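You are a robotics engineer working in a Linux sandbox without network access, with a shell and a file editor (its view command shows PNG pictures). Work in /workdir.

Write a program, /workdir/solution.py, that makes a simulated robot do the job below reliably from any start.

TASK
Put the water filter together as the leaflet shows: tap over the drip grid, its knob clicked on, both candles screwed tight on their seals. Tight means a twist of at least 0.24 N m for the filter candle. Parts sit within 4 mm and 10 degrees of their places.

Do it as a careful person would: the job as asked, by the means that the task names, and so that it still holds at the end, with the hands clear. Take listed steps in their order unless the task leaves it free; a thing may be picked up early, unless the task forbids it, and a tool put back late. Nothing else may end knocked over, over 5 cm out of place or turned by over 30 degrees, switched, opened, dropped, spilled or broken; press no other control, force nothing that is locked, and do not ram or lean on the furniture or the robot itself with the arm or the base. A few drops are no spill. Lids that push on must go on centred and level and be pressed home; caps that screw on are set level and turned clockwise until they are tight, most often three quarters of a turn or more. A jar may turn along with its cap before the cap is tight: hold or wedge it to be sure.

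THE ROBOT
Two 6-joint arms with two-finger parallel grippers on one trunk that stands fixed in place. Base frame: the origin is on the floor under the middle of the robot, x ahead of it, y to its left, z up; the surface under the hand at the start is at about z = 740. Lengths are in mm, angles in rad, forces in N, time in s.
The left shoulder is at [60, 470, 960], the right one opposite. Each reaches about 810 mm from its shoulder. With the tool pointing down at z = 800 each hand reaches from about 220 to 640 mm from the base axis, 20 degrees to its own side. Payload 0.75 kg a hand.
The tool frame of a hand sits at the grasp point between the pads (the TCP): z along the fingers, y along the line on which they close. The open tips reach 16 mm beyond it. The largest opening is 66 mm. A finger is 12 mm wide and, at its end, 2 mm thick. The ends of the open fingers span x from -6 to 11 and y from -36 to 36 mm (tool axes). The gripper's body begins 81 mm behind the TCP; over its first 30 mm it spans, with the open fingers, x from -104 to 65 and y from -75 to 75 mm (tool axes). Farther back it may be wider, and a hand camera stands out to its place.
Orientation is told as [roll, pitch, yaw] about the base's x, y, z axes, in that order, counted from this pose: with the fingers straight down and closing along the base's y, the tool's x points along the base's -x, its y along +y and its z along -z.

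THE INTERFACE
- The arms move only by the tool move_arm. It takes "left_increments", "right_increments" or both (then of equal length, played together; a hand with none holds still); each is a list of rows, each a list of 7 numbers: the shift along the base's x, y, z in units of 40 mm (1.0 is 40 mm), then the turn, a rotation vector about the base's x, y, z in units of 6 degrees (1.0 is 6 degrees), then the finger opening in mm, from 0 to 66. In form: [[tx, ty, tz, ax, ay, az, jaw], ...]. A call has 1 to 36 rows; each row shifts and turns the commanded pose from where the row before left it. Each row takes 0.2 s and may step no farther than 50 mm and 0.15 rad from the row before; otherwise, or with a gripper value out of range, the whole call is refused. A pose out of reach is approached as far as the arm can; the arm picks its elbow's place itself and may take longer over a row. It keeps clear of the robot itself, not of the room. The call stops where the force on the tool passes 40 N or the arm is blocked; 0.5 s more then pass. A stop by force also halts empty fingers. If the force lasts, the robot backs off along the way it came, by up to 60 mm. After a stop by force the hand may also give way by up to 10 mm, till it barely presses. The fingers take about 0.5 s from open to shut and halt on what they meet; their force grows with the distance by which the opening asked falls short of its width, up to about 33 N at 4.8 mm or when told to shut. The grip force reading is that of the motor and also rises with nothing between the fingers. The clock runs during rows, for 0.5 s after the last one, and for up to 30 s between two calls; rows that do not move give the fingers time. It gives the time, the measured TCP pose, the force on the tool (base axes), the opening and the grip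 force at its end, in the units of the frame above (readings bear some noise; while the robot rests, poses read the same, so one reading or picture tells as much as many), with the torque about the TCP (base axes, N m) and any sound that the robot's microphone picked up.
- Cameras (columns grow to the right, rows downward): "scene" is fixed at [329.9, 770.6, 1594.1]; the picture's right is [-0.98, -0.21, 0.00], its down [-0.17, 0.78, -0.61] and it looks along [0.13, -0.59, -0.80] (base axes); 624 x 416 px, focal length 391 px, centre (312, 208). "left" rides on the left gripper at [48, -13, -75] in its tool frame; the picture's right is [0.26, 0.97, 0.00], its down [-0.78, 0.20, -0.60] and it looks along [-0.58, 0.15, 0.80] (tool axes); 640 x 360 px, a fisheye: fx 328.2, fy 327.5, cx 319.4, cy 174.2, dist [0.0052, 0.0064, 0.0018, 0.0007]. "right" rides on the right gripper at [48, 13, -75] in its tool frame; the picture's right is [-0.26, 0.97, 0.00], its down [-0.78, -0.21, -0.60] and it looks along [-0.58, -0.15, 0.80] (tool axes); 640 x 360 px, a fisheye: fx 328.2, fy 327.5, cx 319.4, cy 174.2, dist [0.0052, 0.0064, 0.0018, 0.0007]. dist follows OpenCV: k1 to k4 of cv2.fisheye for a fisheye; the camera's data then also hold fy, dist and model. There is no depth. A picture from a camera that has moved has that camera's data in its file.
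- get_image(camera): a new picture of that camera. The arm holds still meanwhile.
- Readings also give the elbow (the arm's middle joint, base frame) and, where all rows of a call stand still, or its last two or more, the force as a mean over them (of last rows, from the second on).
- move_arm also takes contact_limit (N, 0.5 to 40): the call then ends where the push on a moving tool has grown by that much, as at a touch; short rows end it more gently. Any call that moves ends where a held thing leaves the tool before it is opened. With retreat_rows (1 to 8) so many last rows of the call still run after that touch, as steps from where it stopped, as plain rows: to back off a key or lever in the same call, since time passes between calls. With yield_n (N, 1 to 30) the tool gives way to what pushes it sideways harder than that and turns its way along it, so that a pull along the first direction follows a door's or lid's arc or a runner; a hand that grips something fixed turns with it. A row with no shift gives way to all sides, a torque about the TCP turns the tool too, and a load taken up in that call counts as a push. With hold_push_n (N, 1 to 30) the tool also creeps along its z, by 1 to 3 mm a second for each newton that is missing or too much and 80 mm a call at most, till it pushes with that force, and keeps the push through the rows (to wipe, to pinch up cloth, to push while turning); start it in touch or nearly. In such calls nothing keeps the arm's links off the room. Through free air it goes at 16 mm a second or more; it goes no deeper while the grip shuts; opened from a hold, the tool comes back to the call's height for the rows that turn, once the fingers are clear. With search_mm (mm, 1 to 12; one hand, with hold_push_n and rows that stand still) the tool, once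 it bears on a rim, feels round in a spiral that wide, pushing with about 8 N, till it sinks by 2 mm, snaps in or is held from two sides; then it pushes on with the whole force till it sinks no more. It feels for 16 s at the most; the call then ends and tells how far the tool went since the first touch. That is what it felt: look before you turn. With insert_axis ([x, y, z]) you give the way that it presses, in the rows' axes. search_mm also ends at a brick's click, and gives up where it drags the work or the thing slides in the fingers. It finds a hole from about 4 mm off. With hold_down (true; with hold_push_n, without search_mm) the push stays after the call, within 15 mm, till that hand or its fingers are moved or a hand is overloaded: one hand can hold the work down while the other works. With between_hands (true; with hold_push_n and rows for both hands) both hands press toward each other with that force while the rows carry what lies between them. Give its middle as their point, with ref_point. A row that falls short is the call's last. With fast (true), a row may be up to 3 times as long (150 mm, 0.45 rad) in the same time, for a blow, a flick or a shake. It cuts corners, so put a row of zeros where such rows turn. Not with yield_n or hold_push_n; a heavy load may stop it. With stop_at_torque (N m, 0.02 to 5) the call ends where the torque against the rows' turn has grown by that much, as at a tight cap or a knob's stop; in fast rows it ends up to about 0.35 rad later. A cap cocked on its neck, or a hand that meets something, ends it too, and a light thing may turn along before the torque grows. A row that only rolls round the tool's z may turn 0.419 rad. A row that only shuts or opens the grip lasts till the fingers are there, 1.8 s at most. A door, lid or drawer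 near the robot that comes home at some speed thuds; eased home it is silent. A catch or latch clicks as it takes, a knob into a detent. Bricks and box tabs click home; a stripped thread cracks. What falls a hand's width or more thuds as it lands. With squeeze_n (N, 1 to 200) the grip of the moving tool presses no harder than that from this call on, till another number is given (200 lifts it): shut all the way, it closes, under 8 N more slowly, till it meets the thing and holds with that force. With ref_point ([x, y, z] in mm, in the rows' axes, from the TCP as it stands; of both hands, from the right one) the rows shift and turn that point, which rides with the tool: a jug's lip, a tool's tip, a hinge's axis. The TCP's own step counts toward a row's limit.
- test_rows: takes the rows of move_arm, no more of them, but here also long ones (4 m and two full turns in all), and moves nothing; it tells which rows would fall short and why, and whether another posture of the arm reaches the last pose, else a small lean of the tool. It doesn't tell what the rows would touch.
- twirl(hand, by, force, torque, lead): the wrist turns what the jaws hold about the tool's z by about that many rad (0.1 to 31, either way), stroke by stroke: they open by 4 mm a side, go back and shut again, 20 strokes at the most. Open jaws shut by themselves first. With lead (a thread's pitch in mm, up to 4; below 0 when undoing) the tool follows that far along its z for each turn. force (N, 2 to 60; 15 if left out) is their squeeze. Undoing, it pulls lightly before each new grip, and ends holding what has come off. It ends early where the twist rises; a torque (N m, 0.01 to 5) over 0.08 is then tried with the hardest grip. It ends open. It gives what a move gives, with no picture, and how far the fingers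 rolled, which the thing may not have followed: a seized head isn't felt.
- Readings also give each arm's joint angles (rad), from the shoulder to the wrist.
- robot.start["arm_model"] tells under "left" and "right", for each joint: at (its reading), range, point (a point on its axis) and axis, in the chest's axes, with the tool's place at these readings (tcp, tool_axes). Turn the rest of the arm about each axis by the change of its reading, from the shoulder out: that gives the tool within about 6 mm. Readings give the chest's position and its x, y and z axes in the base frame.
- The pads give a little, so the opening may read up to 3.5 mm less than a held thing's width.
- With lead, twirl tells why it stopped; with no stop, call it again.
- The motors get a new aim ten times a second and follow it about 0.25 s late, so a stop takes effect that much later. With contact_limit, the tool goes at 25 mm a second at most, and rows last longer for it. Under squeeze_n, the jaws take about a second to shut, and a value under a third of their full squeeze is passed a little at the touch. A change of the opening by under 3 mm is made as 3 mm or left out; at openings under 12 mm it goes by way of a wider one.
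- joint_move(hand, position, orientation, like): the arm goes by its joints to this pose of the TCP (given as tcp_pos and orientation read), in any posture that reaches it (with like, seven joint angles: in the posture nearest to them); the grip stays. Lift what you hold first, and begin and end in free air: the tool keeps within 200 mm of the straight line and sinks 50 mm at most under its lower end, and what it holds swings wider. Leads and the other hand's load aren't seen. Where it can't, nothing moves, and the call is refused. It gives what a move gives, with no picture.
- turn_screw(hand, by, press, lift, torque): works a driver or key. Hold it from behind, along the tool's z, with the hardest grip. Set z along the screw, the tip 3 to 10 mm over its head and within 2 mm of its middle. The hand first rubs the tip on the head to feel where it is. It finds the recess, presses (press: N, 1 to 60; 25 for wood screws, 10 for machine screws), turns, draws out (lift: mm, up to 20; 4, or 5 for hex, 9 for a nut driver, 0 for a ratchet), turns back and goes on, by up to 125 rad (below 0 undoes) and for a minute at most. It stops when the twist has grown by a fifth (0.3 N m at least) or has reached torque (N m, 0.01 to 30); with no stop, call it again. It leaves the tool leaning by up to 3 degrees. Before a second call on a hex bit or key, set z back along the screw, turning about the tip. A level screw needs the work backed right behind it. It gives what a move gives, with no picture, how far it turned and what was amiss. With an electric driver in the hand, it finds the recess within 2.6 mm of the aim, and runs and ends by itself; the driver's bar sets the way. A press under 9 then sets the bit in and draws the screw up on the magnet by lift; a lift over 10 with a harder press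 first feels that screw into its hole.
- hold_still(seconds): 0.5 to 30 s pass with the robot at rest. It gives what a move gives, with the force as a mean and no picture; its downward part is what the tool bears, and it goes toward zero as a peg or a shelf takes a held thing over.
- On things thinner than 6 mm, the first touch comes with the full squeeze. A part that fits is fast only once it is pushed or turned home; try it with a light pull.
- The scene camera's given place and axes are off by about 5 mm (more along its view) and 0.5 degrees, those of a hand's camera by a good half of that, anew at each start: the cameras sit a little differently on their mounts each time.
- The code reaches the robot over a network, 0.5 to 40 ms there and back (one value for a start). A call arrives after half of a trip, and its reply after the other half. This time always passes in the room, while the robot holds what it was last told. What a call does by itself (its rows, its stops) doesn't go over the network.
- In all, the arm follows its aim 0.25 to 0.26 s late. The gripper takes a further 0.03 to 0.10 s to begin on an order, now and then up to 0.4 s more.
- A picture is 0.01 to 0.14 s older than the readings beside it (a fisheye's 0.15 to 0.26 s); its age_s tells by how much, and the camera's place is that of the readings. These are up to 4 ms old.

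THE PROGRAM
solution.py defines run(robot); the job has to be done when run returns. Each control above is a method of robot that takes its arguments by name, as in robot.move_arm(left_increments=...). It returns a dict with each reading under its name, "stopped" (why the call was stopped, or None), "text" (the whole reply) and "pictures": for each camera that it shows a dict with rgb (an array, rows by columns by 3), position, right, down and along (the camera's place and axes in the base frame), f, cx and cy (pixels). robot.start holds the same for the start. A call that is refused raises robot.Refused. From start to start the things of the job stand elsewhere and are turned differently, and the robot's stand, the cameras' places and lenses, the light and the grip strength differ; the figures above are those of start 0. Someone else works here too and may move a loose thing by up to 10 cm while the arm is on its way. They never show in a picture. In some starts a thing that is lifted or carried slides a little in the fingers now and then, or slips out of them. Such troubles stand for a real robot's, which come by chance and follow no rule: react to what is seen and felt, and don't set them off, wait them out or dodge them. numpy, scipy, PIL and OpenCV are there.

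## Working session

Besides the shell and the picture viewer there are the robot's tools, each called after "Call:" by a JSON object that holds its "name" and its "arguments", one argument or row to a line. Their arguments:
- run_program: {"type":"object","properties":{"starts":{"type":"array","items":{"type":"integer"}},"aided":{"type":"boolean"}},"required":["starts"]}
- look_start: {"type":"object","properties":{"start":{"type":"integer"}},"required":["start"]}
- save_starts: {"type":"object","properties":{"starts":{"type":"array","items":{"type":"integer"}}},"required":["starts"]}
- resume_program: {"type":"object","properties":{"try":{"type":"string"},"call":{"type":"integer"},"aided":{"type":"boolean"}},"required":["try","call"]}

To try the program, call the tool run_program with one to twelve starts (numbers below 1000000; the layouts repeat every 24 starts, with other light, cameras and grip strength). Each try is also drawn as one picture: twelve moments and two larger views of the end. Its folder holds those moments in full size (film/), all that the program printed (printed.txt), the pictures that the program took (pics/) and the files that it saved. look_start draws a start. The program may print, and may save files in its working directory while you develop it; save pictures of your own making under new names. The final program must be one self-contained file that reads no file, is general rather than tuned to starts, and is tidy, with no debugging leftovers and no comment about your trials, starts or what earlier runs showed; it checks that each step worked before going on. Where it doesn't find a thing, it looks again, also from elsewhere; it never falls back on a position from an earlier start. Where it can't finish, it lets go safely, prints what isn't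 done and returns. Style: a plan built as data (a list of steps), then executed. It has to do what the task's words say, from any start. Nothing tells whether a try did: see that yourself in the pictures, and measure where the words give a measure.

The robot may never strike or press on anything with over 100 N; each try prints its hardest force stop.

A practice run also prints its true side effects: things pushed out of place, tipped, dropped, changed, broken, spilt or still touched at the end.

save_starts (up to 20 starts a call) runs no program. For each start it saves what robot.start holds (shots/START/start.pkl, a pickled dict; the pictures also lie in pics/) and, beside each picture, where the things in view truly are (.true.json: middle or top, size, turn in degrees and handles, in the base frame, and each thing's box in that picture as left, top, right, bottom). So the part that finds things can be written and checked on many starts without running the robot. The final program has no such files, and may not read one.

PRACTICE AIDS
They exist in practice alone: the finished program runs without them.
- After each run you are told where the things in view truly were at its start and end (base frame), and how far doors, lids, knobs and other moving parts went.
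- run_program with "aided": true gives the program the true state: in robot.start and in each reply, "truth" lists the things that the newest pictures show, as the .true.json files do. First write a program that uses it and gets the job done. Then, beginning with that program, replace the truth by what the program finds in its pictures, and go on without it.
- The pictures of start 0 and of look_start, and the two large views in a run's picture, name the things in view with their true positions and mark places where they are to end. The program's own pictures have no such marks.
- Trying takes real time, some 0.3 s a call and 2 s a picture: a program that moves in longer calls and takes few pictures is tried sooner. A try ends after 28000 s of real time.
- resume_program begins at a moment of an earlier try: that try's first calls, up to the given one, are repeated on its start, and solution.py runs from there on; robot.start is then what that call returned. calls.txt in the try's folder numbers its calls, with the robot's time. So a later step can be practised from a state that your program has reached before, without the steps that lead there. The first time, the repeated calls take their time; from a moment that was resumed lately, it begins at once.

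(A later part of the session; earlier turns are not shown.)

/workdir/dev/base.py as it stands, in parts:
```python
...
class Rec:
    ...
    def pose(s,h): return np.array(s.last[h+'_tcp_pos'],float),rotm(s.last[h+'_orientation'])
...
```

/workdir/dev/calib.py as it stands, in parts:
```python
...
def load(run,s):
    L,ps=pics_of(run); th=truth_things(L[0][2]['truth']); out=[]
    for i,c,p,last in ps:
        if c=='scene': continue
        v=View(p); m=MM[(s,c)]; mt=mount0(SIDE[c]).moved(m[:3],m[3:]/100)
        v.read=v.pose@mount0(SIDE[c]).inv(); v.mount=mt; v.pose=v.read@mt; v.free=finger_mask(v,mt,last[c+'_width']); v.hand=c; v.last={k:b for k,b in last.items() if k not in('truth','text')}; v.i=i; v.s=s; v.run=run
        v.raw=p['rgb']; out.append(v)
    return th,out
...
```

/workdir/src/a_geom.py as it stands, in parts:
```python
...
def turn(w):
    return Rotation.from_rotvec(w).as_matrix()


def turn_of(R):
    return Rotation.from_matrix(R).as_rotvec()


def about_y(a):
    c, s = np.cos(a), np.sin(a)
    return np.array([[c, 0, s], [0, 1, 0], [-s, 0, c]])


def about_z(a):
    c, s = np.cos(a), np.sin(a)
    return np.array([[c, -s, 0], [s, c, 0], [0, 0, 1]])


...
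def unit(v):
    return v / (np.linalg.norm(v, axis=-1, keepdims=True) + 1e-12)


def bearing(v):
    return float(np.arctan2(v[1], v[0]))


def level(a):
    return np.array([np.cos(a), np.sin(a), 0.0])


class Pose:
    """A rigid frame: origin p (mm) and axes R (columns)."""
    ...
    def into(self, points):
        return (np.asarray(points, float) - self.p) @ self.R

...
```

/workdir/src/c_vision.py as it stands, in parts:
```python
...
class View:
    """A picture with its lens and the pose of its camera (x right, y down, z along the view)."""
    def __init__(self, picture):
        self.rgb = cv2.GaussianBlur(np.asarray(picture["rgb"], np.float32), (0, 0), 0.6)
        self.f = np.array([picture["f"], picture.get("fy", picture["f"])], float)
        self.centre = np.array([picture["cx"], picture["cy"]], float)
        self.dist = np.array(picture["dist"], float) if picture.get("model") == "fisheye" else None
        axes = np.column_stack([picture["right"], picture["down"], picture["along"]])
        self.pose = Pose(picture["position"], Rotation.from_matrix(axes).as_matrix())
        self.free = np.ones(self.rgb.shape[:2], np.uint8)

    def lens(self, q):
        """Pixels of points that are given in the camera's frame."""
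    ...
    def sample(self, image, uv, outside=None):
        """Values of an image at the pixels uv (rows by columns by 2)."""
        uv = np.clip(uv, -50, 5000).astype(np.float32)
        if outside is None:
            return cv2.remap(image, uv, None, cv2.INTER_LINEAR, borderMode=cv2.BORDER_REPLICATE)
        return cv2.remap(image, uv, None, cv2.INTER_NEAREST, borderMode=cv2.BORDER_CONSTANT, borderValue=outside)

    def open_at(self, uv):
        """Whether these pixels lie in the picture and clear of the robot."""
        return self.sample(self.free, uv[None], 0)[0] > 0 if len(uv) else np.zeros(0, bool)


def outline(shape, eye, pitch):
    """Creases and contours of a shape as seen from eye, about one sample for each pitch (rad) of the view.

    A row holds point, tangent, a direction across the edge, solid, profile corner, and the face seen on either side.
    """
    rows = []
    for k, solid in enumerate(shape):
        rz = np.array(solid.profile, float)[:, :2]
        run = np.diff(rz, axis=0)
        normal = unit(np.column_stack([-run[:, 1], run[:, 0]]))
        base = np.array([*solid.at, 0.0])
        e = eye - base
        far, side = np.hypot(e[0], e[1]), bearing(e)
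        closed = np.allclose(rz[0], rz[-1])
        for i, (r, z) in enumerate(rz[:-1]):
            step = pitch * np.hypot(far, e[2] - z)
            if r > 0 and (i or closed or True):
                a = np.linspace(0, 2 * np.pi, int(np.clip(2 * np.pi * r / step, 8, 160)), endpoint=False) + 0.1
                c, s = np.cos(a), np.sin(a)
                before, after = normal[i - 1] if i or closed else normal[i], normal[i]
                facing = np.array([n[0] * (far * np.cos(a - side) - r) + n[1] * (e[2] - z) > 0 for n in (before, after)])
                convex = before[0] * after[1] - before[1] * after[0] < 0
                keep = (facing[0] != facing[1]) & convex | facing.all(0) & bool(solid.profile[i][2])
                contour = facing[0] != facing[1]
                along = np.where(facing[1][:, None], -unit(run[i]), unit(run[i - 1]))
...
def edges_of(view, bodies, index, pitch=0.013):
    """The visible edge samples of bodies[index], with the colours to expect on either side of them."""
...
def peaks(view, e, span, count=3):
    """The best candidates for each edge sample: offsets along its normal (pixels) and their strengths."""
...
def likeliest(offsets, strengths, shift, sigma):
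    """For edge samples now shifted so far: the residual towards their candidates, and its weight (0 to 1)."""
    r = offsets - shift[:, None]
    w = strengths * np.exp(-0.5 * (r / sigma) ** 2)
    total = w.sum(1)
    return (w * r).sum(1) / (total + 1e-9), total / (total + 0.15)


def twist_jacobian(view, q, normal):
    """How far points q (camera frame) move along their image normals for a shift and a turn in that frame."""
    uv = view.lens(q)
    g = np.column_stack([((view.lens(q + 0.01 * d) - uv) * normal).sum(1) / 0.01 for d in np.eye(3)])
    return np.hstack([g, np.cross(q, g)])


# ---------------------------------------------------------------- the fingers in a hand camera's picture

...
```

View /workdir/dev/m.png

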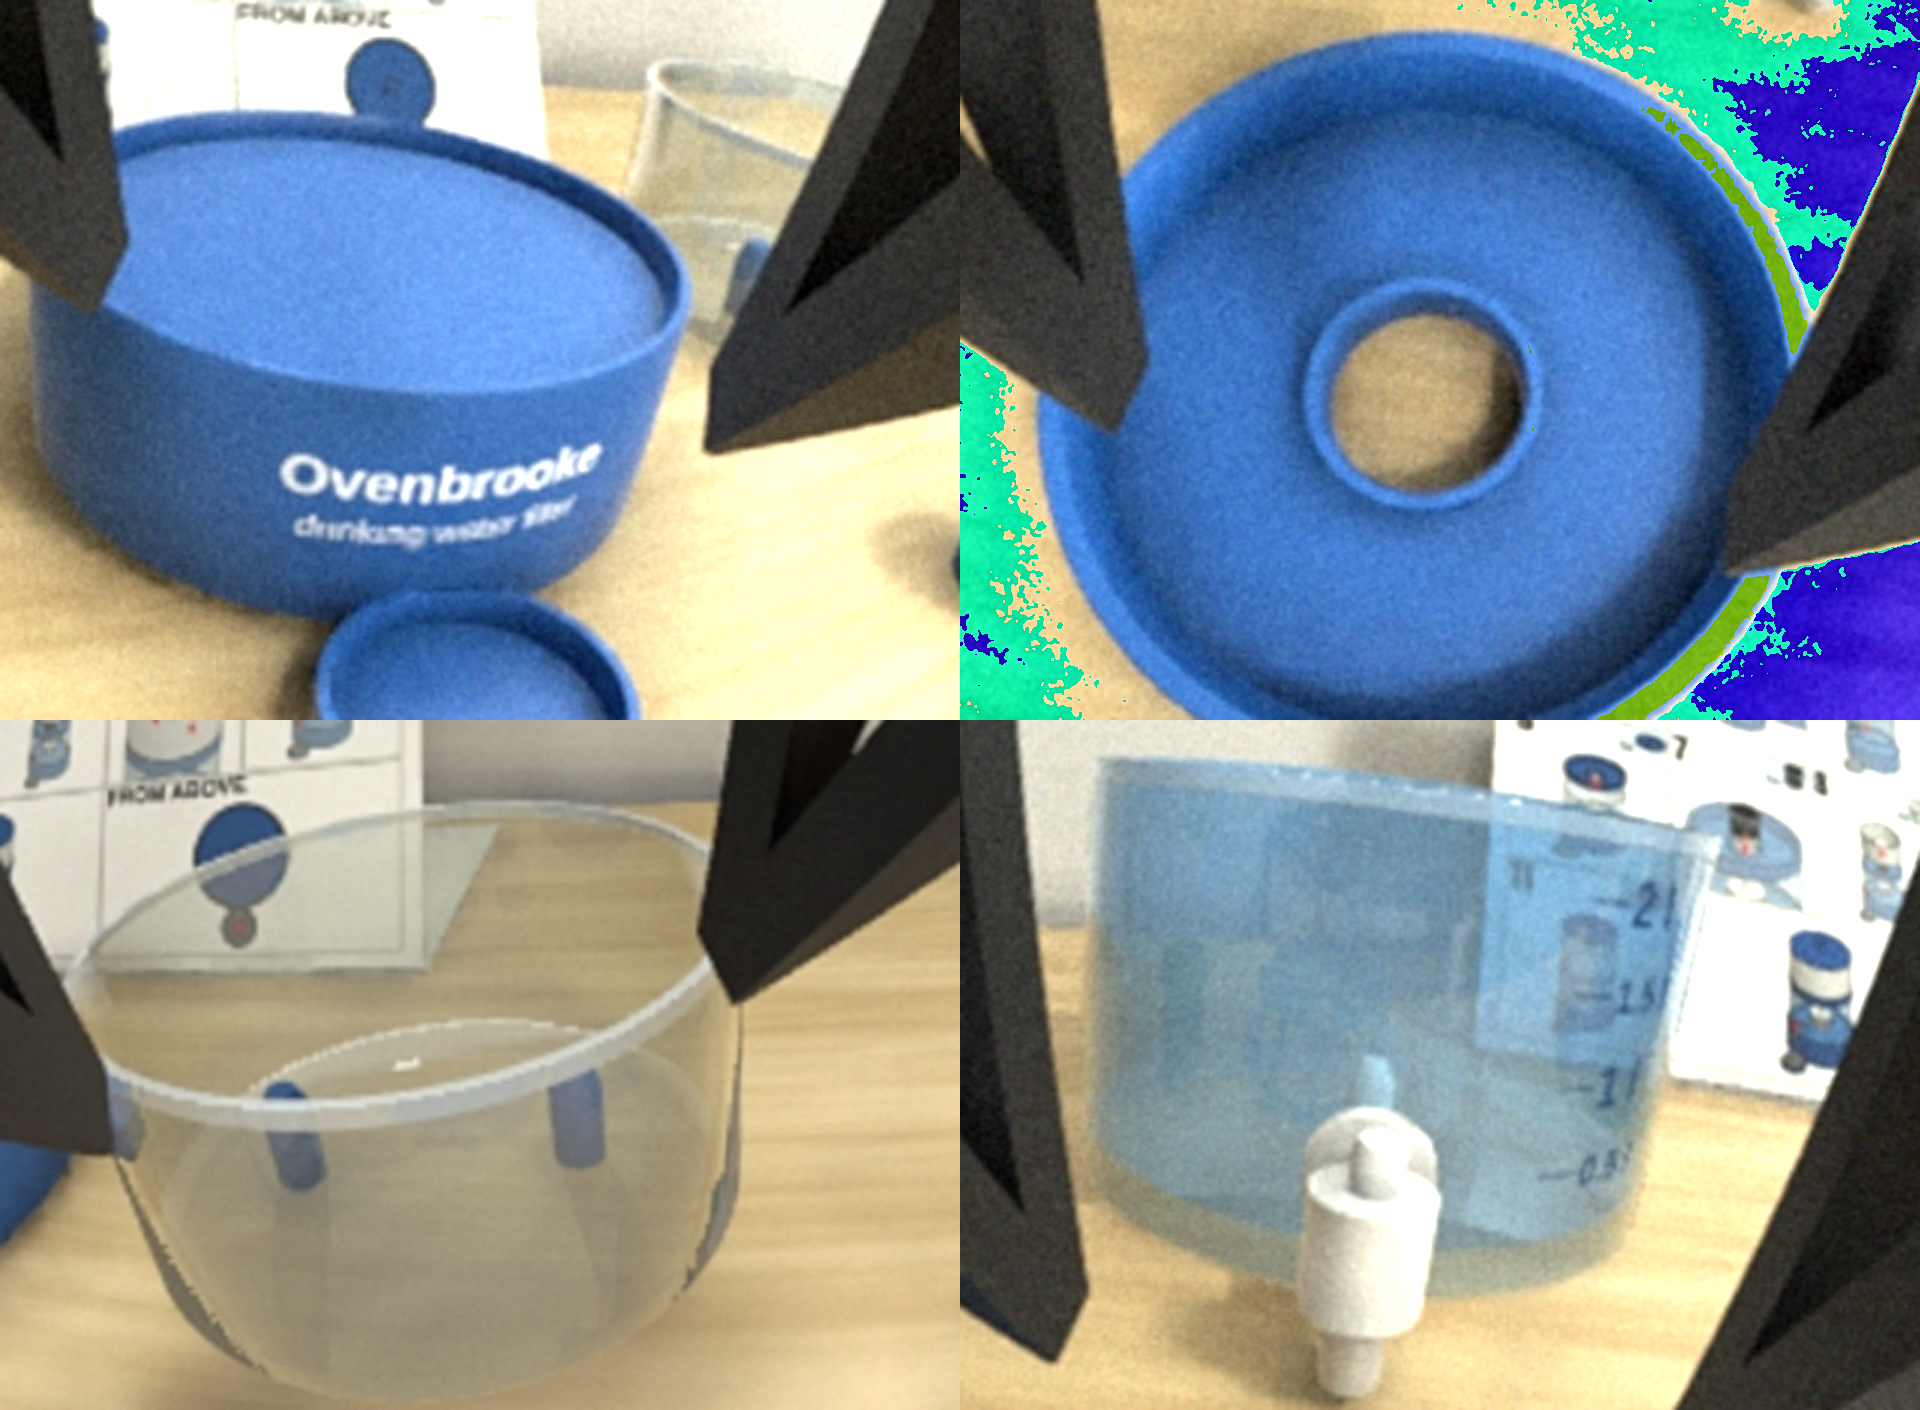

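```bash
cd /workdir; cp -r src dev/src_old; cat > src/b_shapes.py <<'E'


# ---------------------------------------------------------------- the parts' shapes

BLUE, WHITE, GREY, BLACK = (45, 80, 140), (195, 190, 180), (140, 143, 148), (36, 36, 36)
RED, ORANGE, WOOD, ICE, GLASS = (160, 38, 32), (175, 62, 35), (175, 145, 98), (135, 155, 168), (195, 195, 188)

# A solid of revolution. Its profile lists (radius, height, shows as a crease) from the top outward and down.
Solid = namedtuple("Solid", "colour profile at clear", defaults=((0.0, 0.0), False))

TAP, STUD = 128.3, 42.0
STUD_PROFILE = [(0, 41.4, 0), (4.6, 41.4, 0), (7.3, 36, 0), (7.3, 11, 1), (0, 11, 0)]

# A part's frame has its origin in the middle of its foot, and x towards its tray, tap or stud.
SHAPES = {
    "stand": [
        Solid(BLUE, [(0, 59, 0), (91, 59, 1), (91, 70, 1), (94, 70, 1), (94, 1, 1), (0, 1, 0)]),
        Solid(BLUE, [(0, 4.2, 0), (31.3, 4.2, 1), (31.3, 14.2, 1), (34.6, 14.2, 1), (34.6, 1, 1), (0, 1, 0)], (TAP, 0))],
    "grid": [Solid(GREY, [(0, 17, 0), (29.8, 17, 1), (29.8, 1, 1), (0, 1, 0)])],
    "tap tank": [
        Solid(ICE, [(85, 113, 1), (85, 117, 1), (88.4, 117, 1), (88.4, 113, 1), (85, 113, 0)]),
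        Solid(WHITE, [(0, 57.5, 0), (3.6, 57.5, 0), (5, 55, 0), (5, 47.2, 0), (12, 47.2, 1), (12, 23.5, 1),
                      (6, 23.5, 0), (6, 6, 1), (0, 6, 0)], (TAP, 0)),
        Solid(WHITE, [(0, 33.2, 0), (3, 33.2, 0), (4.4, 30.6, 0), (4.4, 18, 0), (0, 18, 0)]),
        Solid(ICE, [(0, 4, 0), (85, 4, 0), (85, 113, 0), (88, 113, 0), (88, 0, 0), (0, 0, 0)], clear=True)],
    "knob": [Solid(RED, [(0, 16, 0), (12.6, 16, 1), (12.6, 1, 1), (0, 1, 0)])],
    "cage": [Solid(WHITE, [(0, 66.8, 0), (6.9, 66.8, 1), (6.9, 32.6, 0), (29, 32.6, 1), (29, 1, 1), (0, 1, 0)])],
    "dish": [Solid(BLUE, [(24.3, 0.5, 1), (24.3, 15.8, 1), (28, 15.8, 1), (28, 12.3, 0), (82.6, 12.3, 1), (82.6, 31.2, 1),
                          (89.6, 31.2, 1), (89.6, 7.6, 1), (82.2, 7.6, 0), (82.2, 0.5, 0), (24.3, 0.5, 0)])],
    "cartridge": [Solid(BLACK, [(0, 49, 0), (26.8, 49, 1), (26.8, 43.8, 1), (22.7, 43.8, 0), (22.7, 1, 0), (0, 1, 0)])],
    "candle tank": [
        Solid(GLASS, [(85, 91.3, 1), (85, 95, 1), (88.6, 95, 1), (88.6, 91.3, 1), (85, 91.3, 0)]),
        Solid(BLUE, STUD_PROFILE, (STUD, 0)),
        Solid(BLUE, STUD_PROFILE, (-STUD, 0)),
        Solid(GLASS, [(0, 11, 0), (85, 11, 0), (85, 91, 0), (88, 91, 0), (88, 0, 0), (0, 0, 0)], clear=True)],
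    "seal": [Solid(ORANGE, [(8.7, 0.5, 1), (8.7, 9, 1), (16.9, 9, 1), (16.9, 0.5, 1), (8.7, 0.5, 0)])],
    "candle": [
        Solid(WHITE, [(0, 71.1, 0), (14, 71.1, 0), (18, 68.9, 0), (21.2, 65.4, 0), (24.6, 60.2, 0), (24.6, 9.7, 0),
                      (0, 9.7, 0)]),
        Solid(BLUE, [(24.6, 9.7, 1), (27, 9.7, 0), (27, 1, 1), (0, 1, 0)])],
    "lid": [Solid(BLUE, [(0, 44.8, 0), (14, 44.8, 1), (14, 19.3, 1), (88, 13.2, 0), (89.9, 11.6, 0), (89.9, 9.8, 1),
                         (83.9, 9.8, 0), (83.9, 1, 0), (0, 1, 0)])],
}
RADIUS = {kind: max(c[0] for s in shape for c in s.profile) for kind, shape in SHAPES.items()}
HEIGHT = {kind: max(c[1] for s in shape for c in s.profile) for kind, shape in SHAPES.items()}


def kind_of(part):
    return part.rstrip(" 12")


def hull_points(kind):
    """Points that stake out a part's surface."""
    points = []
    for solid in SHAPES[kind]:
        for r, z, _ in solid.profile:
            a = np.linspace(0, 2 * np.pi, int(r / 2.5) + 1, endpoint=False)
            points.append(np.column_stack([solid.at[0] + r * np.cos(a), solid.at[1] + r * np.sin(a), z + 0 * a]))
    return np.vstack(points)


def distance_to(kind, points):
    """Signed distance from points in a part's frame to its surface."""
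    best = np.full(len(points), np.inf)
    for solid in SHAPES[kind]:
        a = np.array(solid.profile, float)[:, :2]
        run = np.roll(a, -1, 0) - a
        d = np.column_stack([np.hypot(*(points[:, :2] - solid.at).T) + 1e-6, points[:, 2]])[:, None] - a
        t = np.clip((d * run).sum(2) / ((run * run).sum(1) + 1e-9), 0, 1)
        crossed = ((d[..., 1] < 0) != (d[..., 1] < run[:, 1])) & (d[..., 0] < d[..., 1] * run[:, 0] / (run[:, 1] + 1e-9))
        gap = np.linalg.norm(d - t[..., None] * run, axis=2).min(1)
        best = np.minimum(best, np.where(crossed.sum(1) % 2, -gap, gap))
    return best
E
cat > src/d_arm.py <<'E'


# ---------------------------------------------------------------- the arms

SIDES = {"left": 1.0, "right": -1.0}
UPPER, FORE, TOOL, BEND = 305.94, 300.0, 199.7, 0.1974
LOWEST = np.array([-2.9, -1.7, 0.42, -2.2, 0.3, -2.95])
HIGHEST = np.array([2.9, 1.19, 2.9, 2.2, 2.16, 2.95])
DOWN = np.diag([-1.0, 1.0, -1.0])
STIFFNESS = np.array([90.0, 140.0, 260.0, 40.0, 40.0, 13.0]) * 1000
FRICTION = np.array([3.0, 18.0, 9.0, 3.0, 3.5, 3.5]) / 1000
NOT_WORTH_MOVING = np.array([0.6, 1.2, 0.9, 1.8, 1.8, 2.5]) / 1000

Chain = namedtuple("Chain", "tool jacobian shoulder elbow wrist")


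def shoulder_of(hand):
    return np.array([60.0, 470.0 * SIDES[hand], 960.0])


def chain(hand, q):
    s, shoulder = -SIDES[hand], shoulder_of(hand)
    waist = about_z(s * q[0])
    elbow = shoulder + UPPER * waist @ about_y(q[1] + BEND)[:, 2]
    fore = waist @ about_y(q[1] + q[2]) @ about_z(s * q[3])
    wrist = elbow + FORE * fore[:, 2]
    R = fore @ about_y(q[4]) @ about_z(s * q[5])
    p = wrist + TOOL * R[:, 2]
    axes = np.array([s * UP, waist[:, 1], waist[:, 1], s * fore[:, 2], fore[:, 1], s * R[:, 2]])
    levers = p - np.array([shoulder, shoulder, elbow, wrist, wrist, wrist])
    return Chain(Pose(p, R), np.vstack([np.cross(axes, levers).T, axes.T]), shoulder, elbow, wrist)


def joints_for(hand, tool):
    """Joint angles for a tool pose; where it is too far, those of the stretched arm."""
    s, w = -SIDES[hand], tool.p - TOOL * tool.R[:, 2] - shoulder_of(hand)
    bend = np.arccos(np.clip((w @ w - UPPER ** 2 - FORE ** 2) / (2 * UPPER * FORE), -1, 1))
    rise = np.arctan2(np.hypot(w[0], w[1]), w[2]) - np.arctan2(FORE * np.sin(bend), UPPER + FORE * np.cos(bend))
    M = (about_z(bearing(w)) @ about_y(rise + bend)).T @ tool.R
    return np.array([s * bearing(w), rise - BEND, bend + BEND, s * np.arctan2(M[1, 2], M[0, 2]),
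                     np.arccos(np.clip(M[2, 2], -1, 1)), s * np.arctan2(M[2, 1], -M[2, 0])])


def within_range(q):
    return bool(((q > LOWEST) & (q < HIGHEST)).all())


def tool_axes(heading, lean=0.0):
    """Fingers down, then tipped by lean towards the heading; they close across that heading."""
    return about_z(heading) @ about_y(-lean) @ DOWN


def gravity_levers(q):
    return np.array([0, np.sin(q[1] + BEND), np.sin(q[1] + q[2]), 0, np.sin(q[1] + q[2] + q[4]), 0])


def sag(q):
    """How far each joint rests beyond its command under the arm's own weight."""
    g = gravity_levers(q)
    return np.array([0, 0.017 * g[1] + 0.013 * g[2], 0.007 * g[2], 0, 0.003 * g[4], 0])


class Arm:
    """One arm in the terms of its own readings. It leads each joint's command by its sag and friction."""

    def __init__(self, robot, hand):
        self.robot, self.hand = robot, hand
        self.q, self.sense, self.travelled = None, np.zeros(6), 0.0
        self.lead = np.array([-FRICTION, FRICTION])
        self.jaw, self.load = 66.0, np.zeros(6)
        self.read(robot.start)
        self.guess_aim()

    def read(self, reply):
        get = lambda key: np.array(reply[f"{self.hand}_{key}"], float)
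        self.width, self.force, self.torque = float(get("width")), get("wrist_force"), get("wrist_torque")
        self.reading = Pose(get("tcp_pos"), Rotation.from_euler("xyz", get("orientation")).as_matrix() @ DOWN)
        self.stand_at(self.reading, np.delete(get("joint angles"), 2))

    def stand_at(self, reading, q):
        c = chain(self.hand, q)
        scale = np.array([10, 10, 10, 1000, 1000, 1000])
        A = np.vstack([c.jacobian * scale[:, None], 700 * np.eye(6)])
        q = q + np.linalg.lstsq(A, np.r_[c.tool.to(reading) * scale, np.zeros(6)], rcond=None)[0]
        if self.q is not None:
            self.sense = np.clip(self.sense + (q - self.q) / 0.002, -1, 1)
            self.travelled += np.abs(q - self.q).max()
        self.q = q

    def guess_aim(self):
        self.aim = chain(self.hand, self.q - sag(self.q)).tool

    def reset(self, q):
        """Goes to these joint angles by a move that sets the command outright."""
        aim = chain(self.hand, q).tool
        angles = Rotation.from_matrix(aim.R @ DOWN).as_euler("xyz")
        self.read(self.robot.joint_move(hand=self.hand, position=aim.p.tolist(), orientation=angles.tolist(),
                                        like=np.insert(q, 2, 0).tolist()))
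        self.aim, self.lead = aim, np.array([-FRICTION, FRICTION])

    def send(self, aims, **options):
        rows = []
        for aim in aims:
            d = self.aim.to(aim)
            n = int(max(np.linalg.norm(d[:3]) / 49, np.linalg.norm(d[3:]) / 0.148)) + 1
            rows += [np.r_[d[:3] / n / 40, np.degrees(d[3:]) / n / 6, self.jaw].tolist()] * n
            self.aim = aim
        for i in range(0, len(rows), 36):
            reply = self.robot.move_arm(**{f"{self.hand}_increments": rows[i:i + 36]}, **options)
            self.read(reply)
            if reply["stopped"] or any("out of reach" in key for key in reply):
                self.guess_aim()
                break
        return reply

    def follow(self, path, wrench=None, learn=0.0, **options):
        """Runs through these joint angles, a row for each; with a wrench the tool then keeps pushing with it."""
        at, sense, aims = self.q.copy(), np.zeros(6), []
        give = lambda q, w: chain(self.hand, q).jacobian.T @ w / STIFFNESS
        lead = lambda s: self.lead.mean(0) + s * (self.lead[1] - self.lead[0]) / 2
        aim = lambda q, s, w=0: chain(self.hand, q - sag(q) + lead(s) + give(q, self.load + w)).tool
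        for q in path:
            moving = np.abs(q - at) > NOT_WORTH_MOVING
            sense, at = np.where(moving, np.sign(q - at), sense), np.where(moving, q, at)
            aims += [aim(at, sense)] if aims else [aim(self.q, 0.7 * sense), aim(at, sense)]
        if wrench is None:
            aims += [aims[-1], aim(at, 0)]
        else:
            aims += [aim(at, sense, share * np.array(wrench)) for share in (0.25, 0.5, 0.75, 1, 1)]
        reply = self.send(aims, **options)
        if not reply["stopped"]:
            miss = np.clip(at - self.q, -0.012, 0.012) * learn * np.abs(sense)
            self.lead += miss * np.where(sense == np.array([[-1], [1]]), 1.0, 0.6)
        return reply

    def grip(self, opening, **options):
        self.jaw = float(opening)
        return self.send([self.aim] * 4, **options)
E
python3 - <<'E'
s=open('/workdir/src/c_vision.py').read()
s=s.replace('''np.array([picture["cx"], picture["cy"]], float)''','''np.array([picture["cx"], picture["cy"]], float) - 0.5''')
s=s.replace("if r > 0 and (i or closed or True):","if r > 0:")
s=s.replace('''    for k, solid in enumerate(shape):
        rz = np.array(solid.profile, float)[:, :2]
        run''','''    for k, solid in enumerate(shape):
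        if solid.clear:
            continue
        rz = np.array(solid.profile, float)[:, :2]
        run''')
i=s.index('# ---------------------------------------------------------------- the fingers')
s=s[:i]+'''# ---------------------------------------------------------------- the hands in a picture

# Edges of one finger (ends, where to sample, which side is dark), and convex pieces of it; y counts from its pad.
FINGER_EDGES = [((8.41, -0.06, 16), (-1.31, -0.06, 16), np.linspace(0.25, 0.75, 4), 1),
                ((-1.31, -0.06, 16), (-20.93, 5.38, -38), np.linspace(0.06, 0.9, 24), 1),
                ((8.41, 2.29, 16), (19.27, 25.46, -38), np.linspace(0.06, 0.85, 24), -1)]
FINGER_HULLS = [
    [(8.4, 0, 16), (-1.3, 0, 16), (8.4, 2.3, 16), (-21, 5.4, -38), (19.3, 5.4, -38), (19.3, 25.5, -38)],
    [(-21, 5.4, -38), (19, 5.4, -38), (19, 25.5, -38), (-35, 9, -76), (18, 9, -76), (18, 33, -76)],
    [(15.5 + 10.5 * np.cos(a), y, -50 + 10.5 * np.sin(a)) for a in np.arange(12) * np.pi / 6 for y in (6, 31)]]
PALM_HULLS = [[(x, y, z) for x in (-45, 65) for y in (-75, 75) for z in (-81, -135)],
              [(x, y, z) for x in (-115, -40) for y in (-35, 35) for z in (-75, -150)]]


def nominal_mount(side):
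    along, right = np.array([-0.577, 0.153 * side, 0.802]), np.array([0.2565 * side, 0.9666, 0])
    axes = np.column_stack([right, np.cross(along, right), along])
    return Pose([48, -13 * side, -75], Rotation.from_matrix(axes).as_matrix())


def on_fingers(points, opening):
    """Points of one finger, on both fingers in the tool's frame."""
    return [(np.array(points, float) + [0, opening / 2, 0]) * [1, side, 1] for side in (-1, 1)]


def finger_hulls(opening):
    return [hull for piece in FINGER_HULLS for hull in on_fingers(piece, opening)]


def limb_hull(a, b, radius):
    u = unit(np.cross(b - a, [0.3, 0.9, 0.1]))
    v = np.cross(unit(b - a), u)
    return np.array([end + radius * (np.cos(t) * u + np.sin(t) * v) for end in (a, b) for t in np.arange(8) * np.pi / 4])


def blank_out(view, hulls, margin):
    """Marks the picture as not free wherever these convex bodies cover it."""
    mask = np.ones_like(view.free)
    for hull in hulls:
        corners = view.pose.into(hull)
        if corners[:, 2].max() < 2:
            continue
        corners[:, 2] = np.maximum(corners[:, 2], 1.0)
        ring = corners[cv2.convexHull((corners[:, :2] / corners[:, 2:]).astype(np.float32), returnPoints=False)[:, 0]]
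        dense = np.vstack([np.linspace(a, b, 8) for a, b in zip(unit(ring), unit(np.roll(ring, -1, 0)))]) * 1000
        cv2.fillPoly(mask, [np.round(np.clip(view.lens(dense), -9000, 9000)).astype(np.int32)], 0)
    view.free &= cv2.erode(mask, cv2.getStructuringElement(cv2.MORPH_ELLIPSE, (2 * margin + 1,) * 2))


def fit_mount(view, mount, opening):
    """The pose of a hand's camera in its tool frame, from the outlines of the dark fingers."""
    points, tangents = [], []
    for a, b, where, dark in FINGER_EDGES:
        for side, (p, q) in zip((-1, 1), on_fingers([a, b], opening)):
            points.append(p + where[:, None] * (q - p))
            tangents.append(np.tile(unit(q - p) * side * dark, (len(where), 1)))
    points, tangents, nominal = np.vstack(points), np.vstack(tangents), mount
    prior = np.diag(1 / np.array([2.5, 2.5, 2.5, 0.0035, 0.0035, 0.0035]) ** 2)
    for span in (22, 16, 8, 4, 3):
        uv = view.lens(mount.into(points))
        along = unit(view.lens(mount.into(points + 0.1 * tangents)) - uv)
        normal = np.column_stack([-along[:, 1], along[:, 0]])
        line = uv[:, None] + np.arange(-span - 2, span + 3)[None, :, None] * normal[:, None]
        light = sum(view.sample(view.rgb, line + k * along[:, None]) for k in (-2, 0, 2)).mean(2) / 3
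        rise = light[:, 2:] - light[:, :-2]
        i = rise[:, 1:-1].argmax(1) + 1
        a, b, c = (rise[np.arange(len(i)), i + k] for k in (-1, 0, 1))
        found = uv + normal * (i - span - 1 + np.clip(0.5 * (a - c) / (a - 2 * b + c - 1e-9), -1, 1))[:, None]
        clear = (b > 12) & view.open_at(uv + 8 * normal) & view.open_at(uv - 8 * normal)
        for k in range(6):
            q, scale = mount.into(points), max(0.3, span / 4 / (k + 1))
            r, J = ((view.lens(q) - found) * normal).sum(1), -twist_jacobian(view, q, normal)
            w, off = clear / (scale ** 2 + r * r), nominal.inv() @ mount
            d = -np.linalg.solve(J.T @ (J * w[:, None]) + prior, J.T @ (w * r) + prior @ np.r_[off.p, turn_of(off.R)])
            mount = mount @ Pose(d[:3], turn(d[3:]))
    return mount, float((clear & (np.abs(r) < 0.8)).mean())
'''
open('/workdir/src/c_vision.py','w').write(s)
E
cat > dev/common.py <<'E'
import pickle,glob,sys,os,json,time
for f in sorted(glob.glob('/workdir/src/[a-z]_*.py')): exec(compile(open(f).read(),f,'exec'))
exec(open('/workdir/dev/util.py').read())
E
cat > dev/util.py <<'E'
np.set_printoptions(suppress=True,linewidth=220,precision=2)
NAMES={'filter stand':'stand','drip grid':'grid','tap tank':'tap tank','stone cage':'cage','middle dish':'dish','carbon cartridge':'cartridge','candle tank':'candle tank','filter lid':'lid','rubber seal':'seal','tap knob':'knob','filter candle':'candle'}
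def truth_things(tr):
    out=[]
    for t in tr:
        if t['name'] not in NAMES: continue
        k=NAMES[t['name']]; y=np.radians(t['yaw']); p=np.array(t['centre'],float); p[2]-=t['size'][2]/2
        if not t['tilt']: p[2]=t['foot_top_z'][0]
        if k in('stand','tap tank'):
            y-=np.pi/2; p-=level(y)*(34 if k=='stand' else 26)
        P=Pose(p,about_z(y)); P.true_tilt=t['tilt']; out.append((k,P))
    return out
def shot_truth(s):
    tr={}
    for f in glob.glob(f'/workdir/shots/{s}/pics/*.true.json'):
        for t in json.load(open(f))['things']: tr[tuple(t['centre'])]=t
    return truth_things(tr.values())
def overlay(v,bodies,s=1.5,gain=1.2):
    im=np.clip(cv2.resize(v.rgb[:,:,::-1],None,fx=s,fy=s,interpolation=cv2.INTER_CUBIC)*gain,0,255).astype(np.uint8)
    for c in cv2.findContours(v.free.copy(),cv2.RETR_LIST,cv2.CHAIN_APPROX_NONE)[0]: cv2.polylines(im,[(c*s).astype(np.int32)],True,(255,0,255),1)
    for k in range(len(bodies)):
        e=edges_of(v,bodies,k)
        if not len(e.uv): continue
        r,w=likeliest(*peaks(v,e,3),0*e.uv[:,0],0.8)
        for (a,b),ww in zip(e.uv,w): cv2.circle(im,(int(round((a+.5)*s-.5)),int(round((b+.5)*s-.5))),1,(0,255,0) if ww>0.5 else (0,0,255),-1)
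    return im
E
cat > dev/t.py <<'E'
exec(open('dev/common.py').read())
MM=pickle.load(open('dev/mounts.pkl','rb')); R=[]
for s in range(3,40):
    d=pickle.load(open(f'shots/{s}/start.pkl','rb'))
    for h in SIDES:
        m,ql=fit_mount(View(d['pictures'][h]),nominal_mount(SIDES[h]),d[h+'_width']); R.append(np.r_[nominal_mount(SIDES[h]).to(m)*[1,1,1,100,100,100]-MM[s,h],ql])
R=np.array(R); print(R.mean(0),R.std(0),np.abs(R).max(0),np.sort(R[:,-1])[:10])
q=np.array([.3,.2,1.4,.2,1.1,.7])
for h in SIDES:
    c=chain(h,q); print(joints_for(h,c.tool),np.abs(np.array([c.tool.to(chain(h,q+1e-6*e).tool)/1e-6 for e in np.eye(6)]).T-c.jacobian).max())
print(distance_to('dish',np.array([[0,0,5.],[50,0,5],[50,0,20],[86,0,20],[100,0,20]])))
E
python3 dev/t.py
```

```text
[ 0.04 -0.04 -0.04  0.07  0.13  0.07  0.95] [0.04 0.25 0.25 0.05 0.05 0.04 0.06] [0.31 0.8  2.21 0.25 0.49 0.36 1.  ] [0.53 0.84 0.88 0.88 0.88 0.89 0.9  0.91 0.91 0.91]
[0.3 0.2 1.4 0.2 1.1 0.7] 0.00024053692230552315
[0.3 0.2 1.4 0.2 1.1 0.7] 0.00024053692230552315
[24.3 -4.5  7.7 -3.4 10.4]
```

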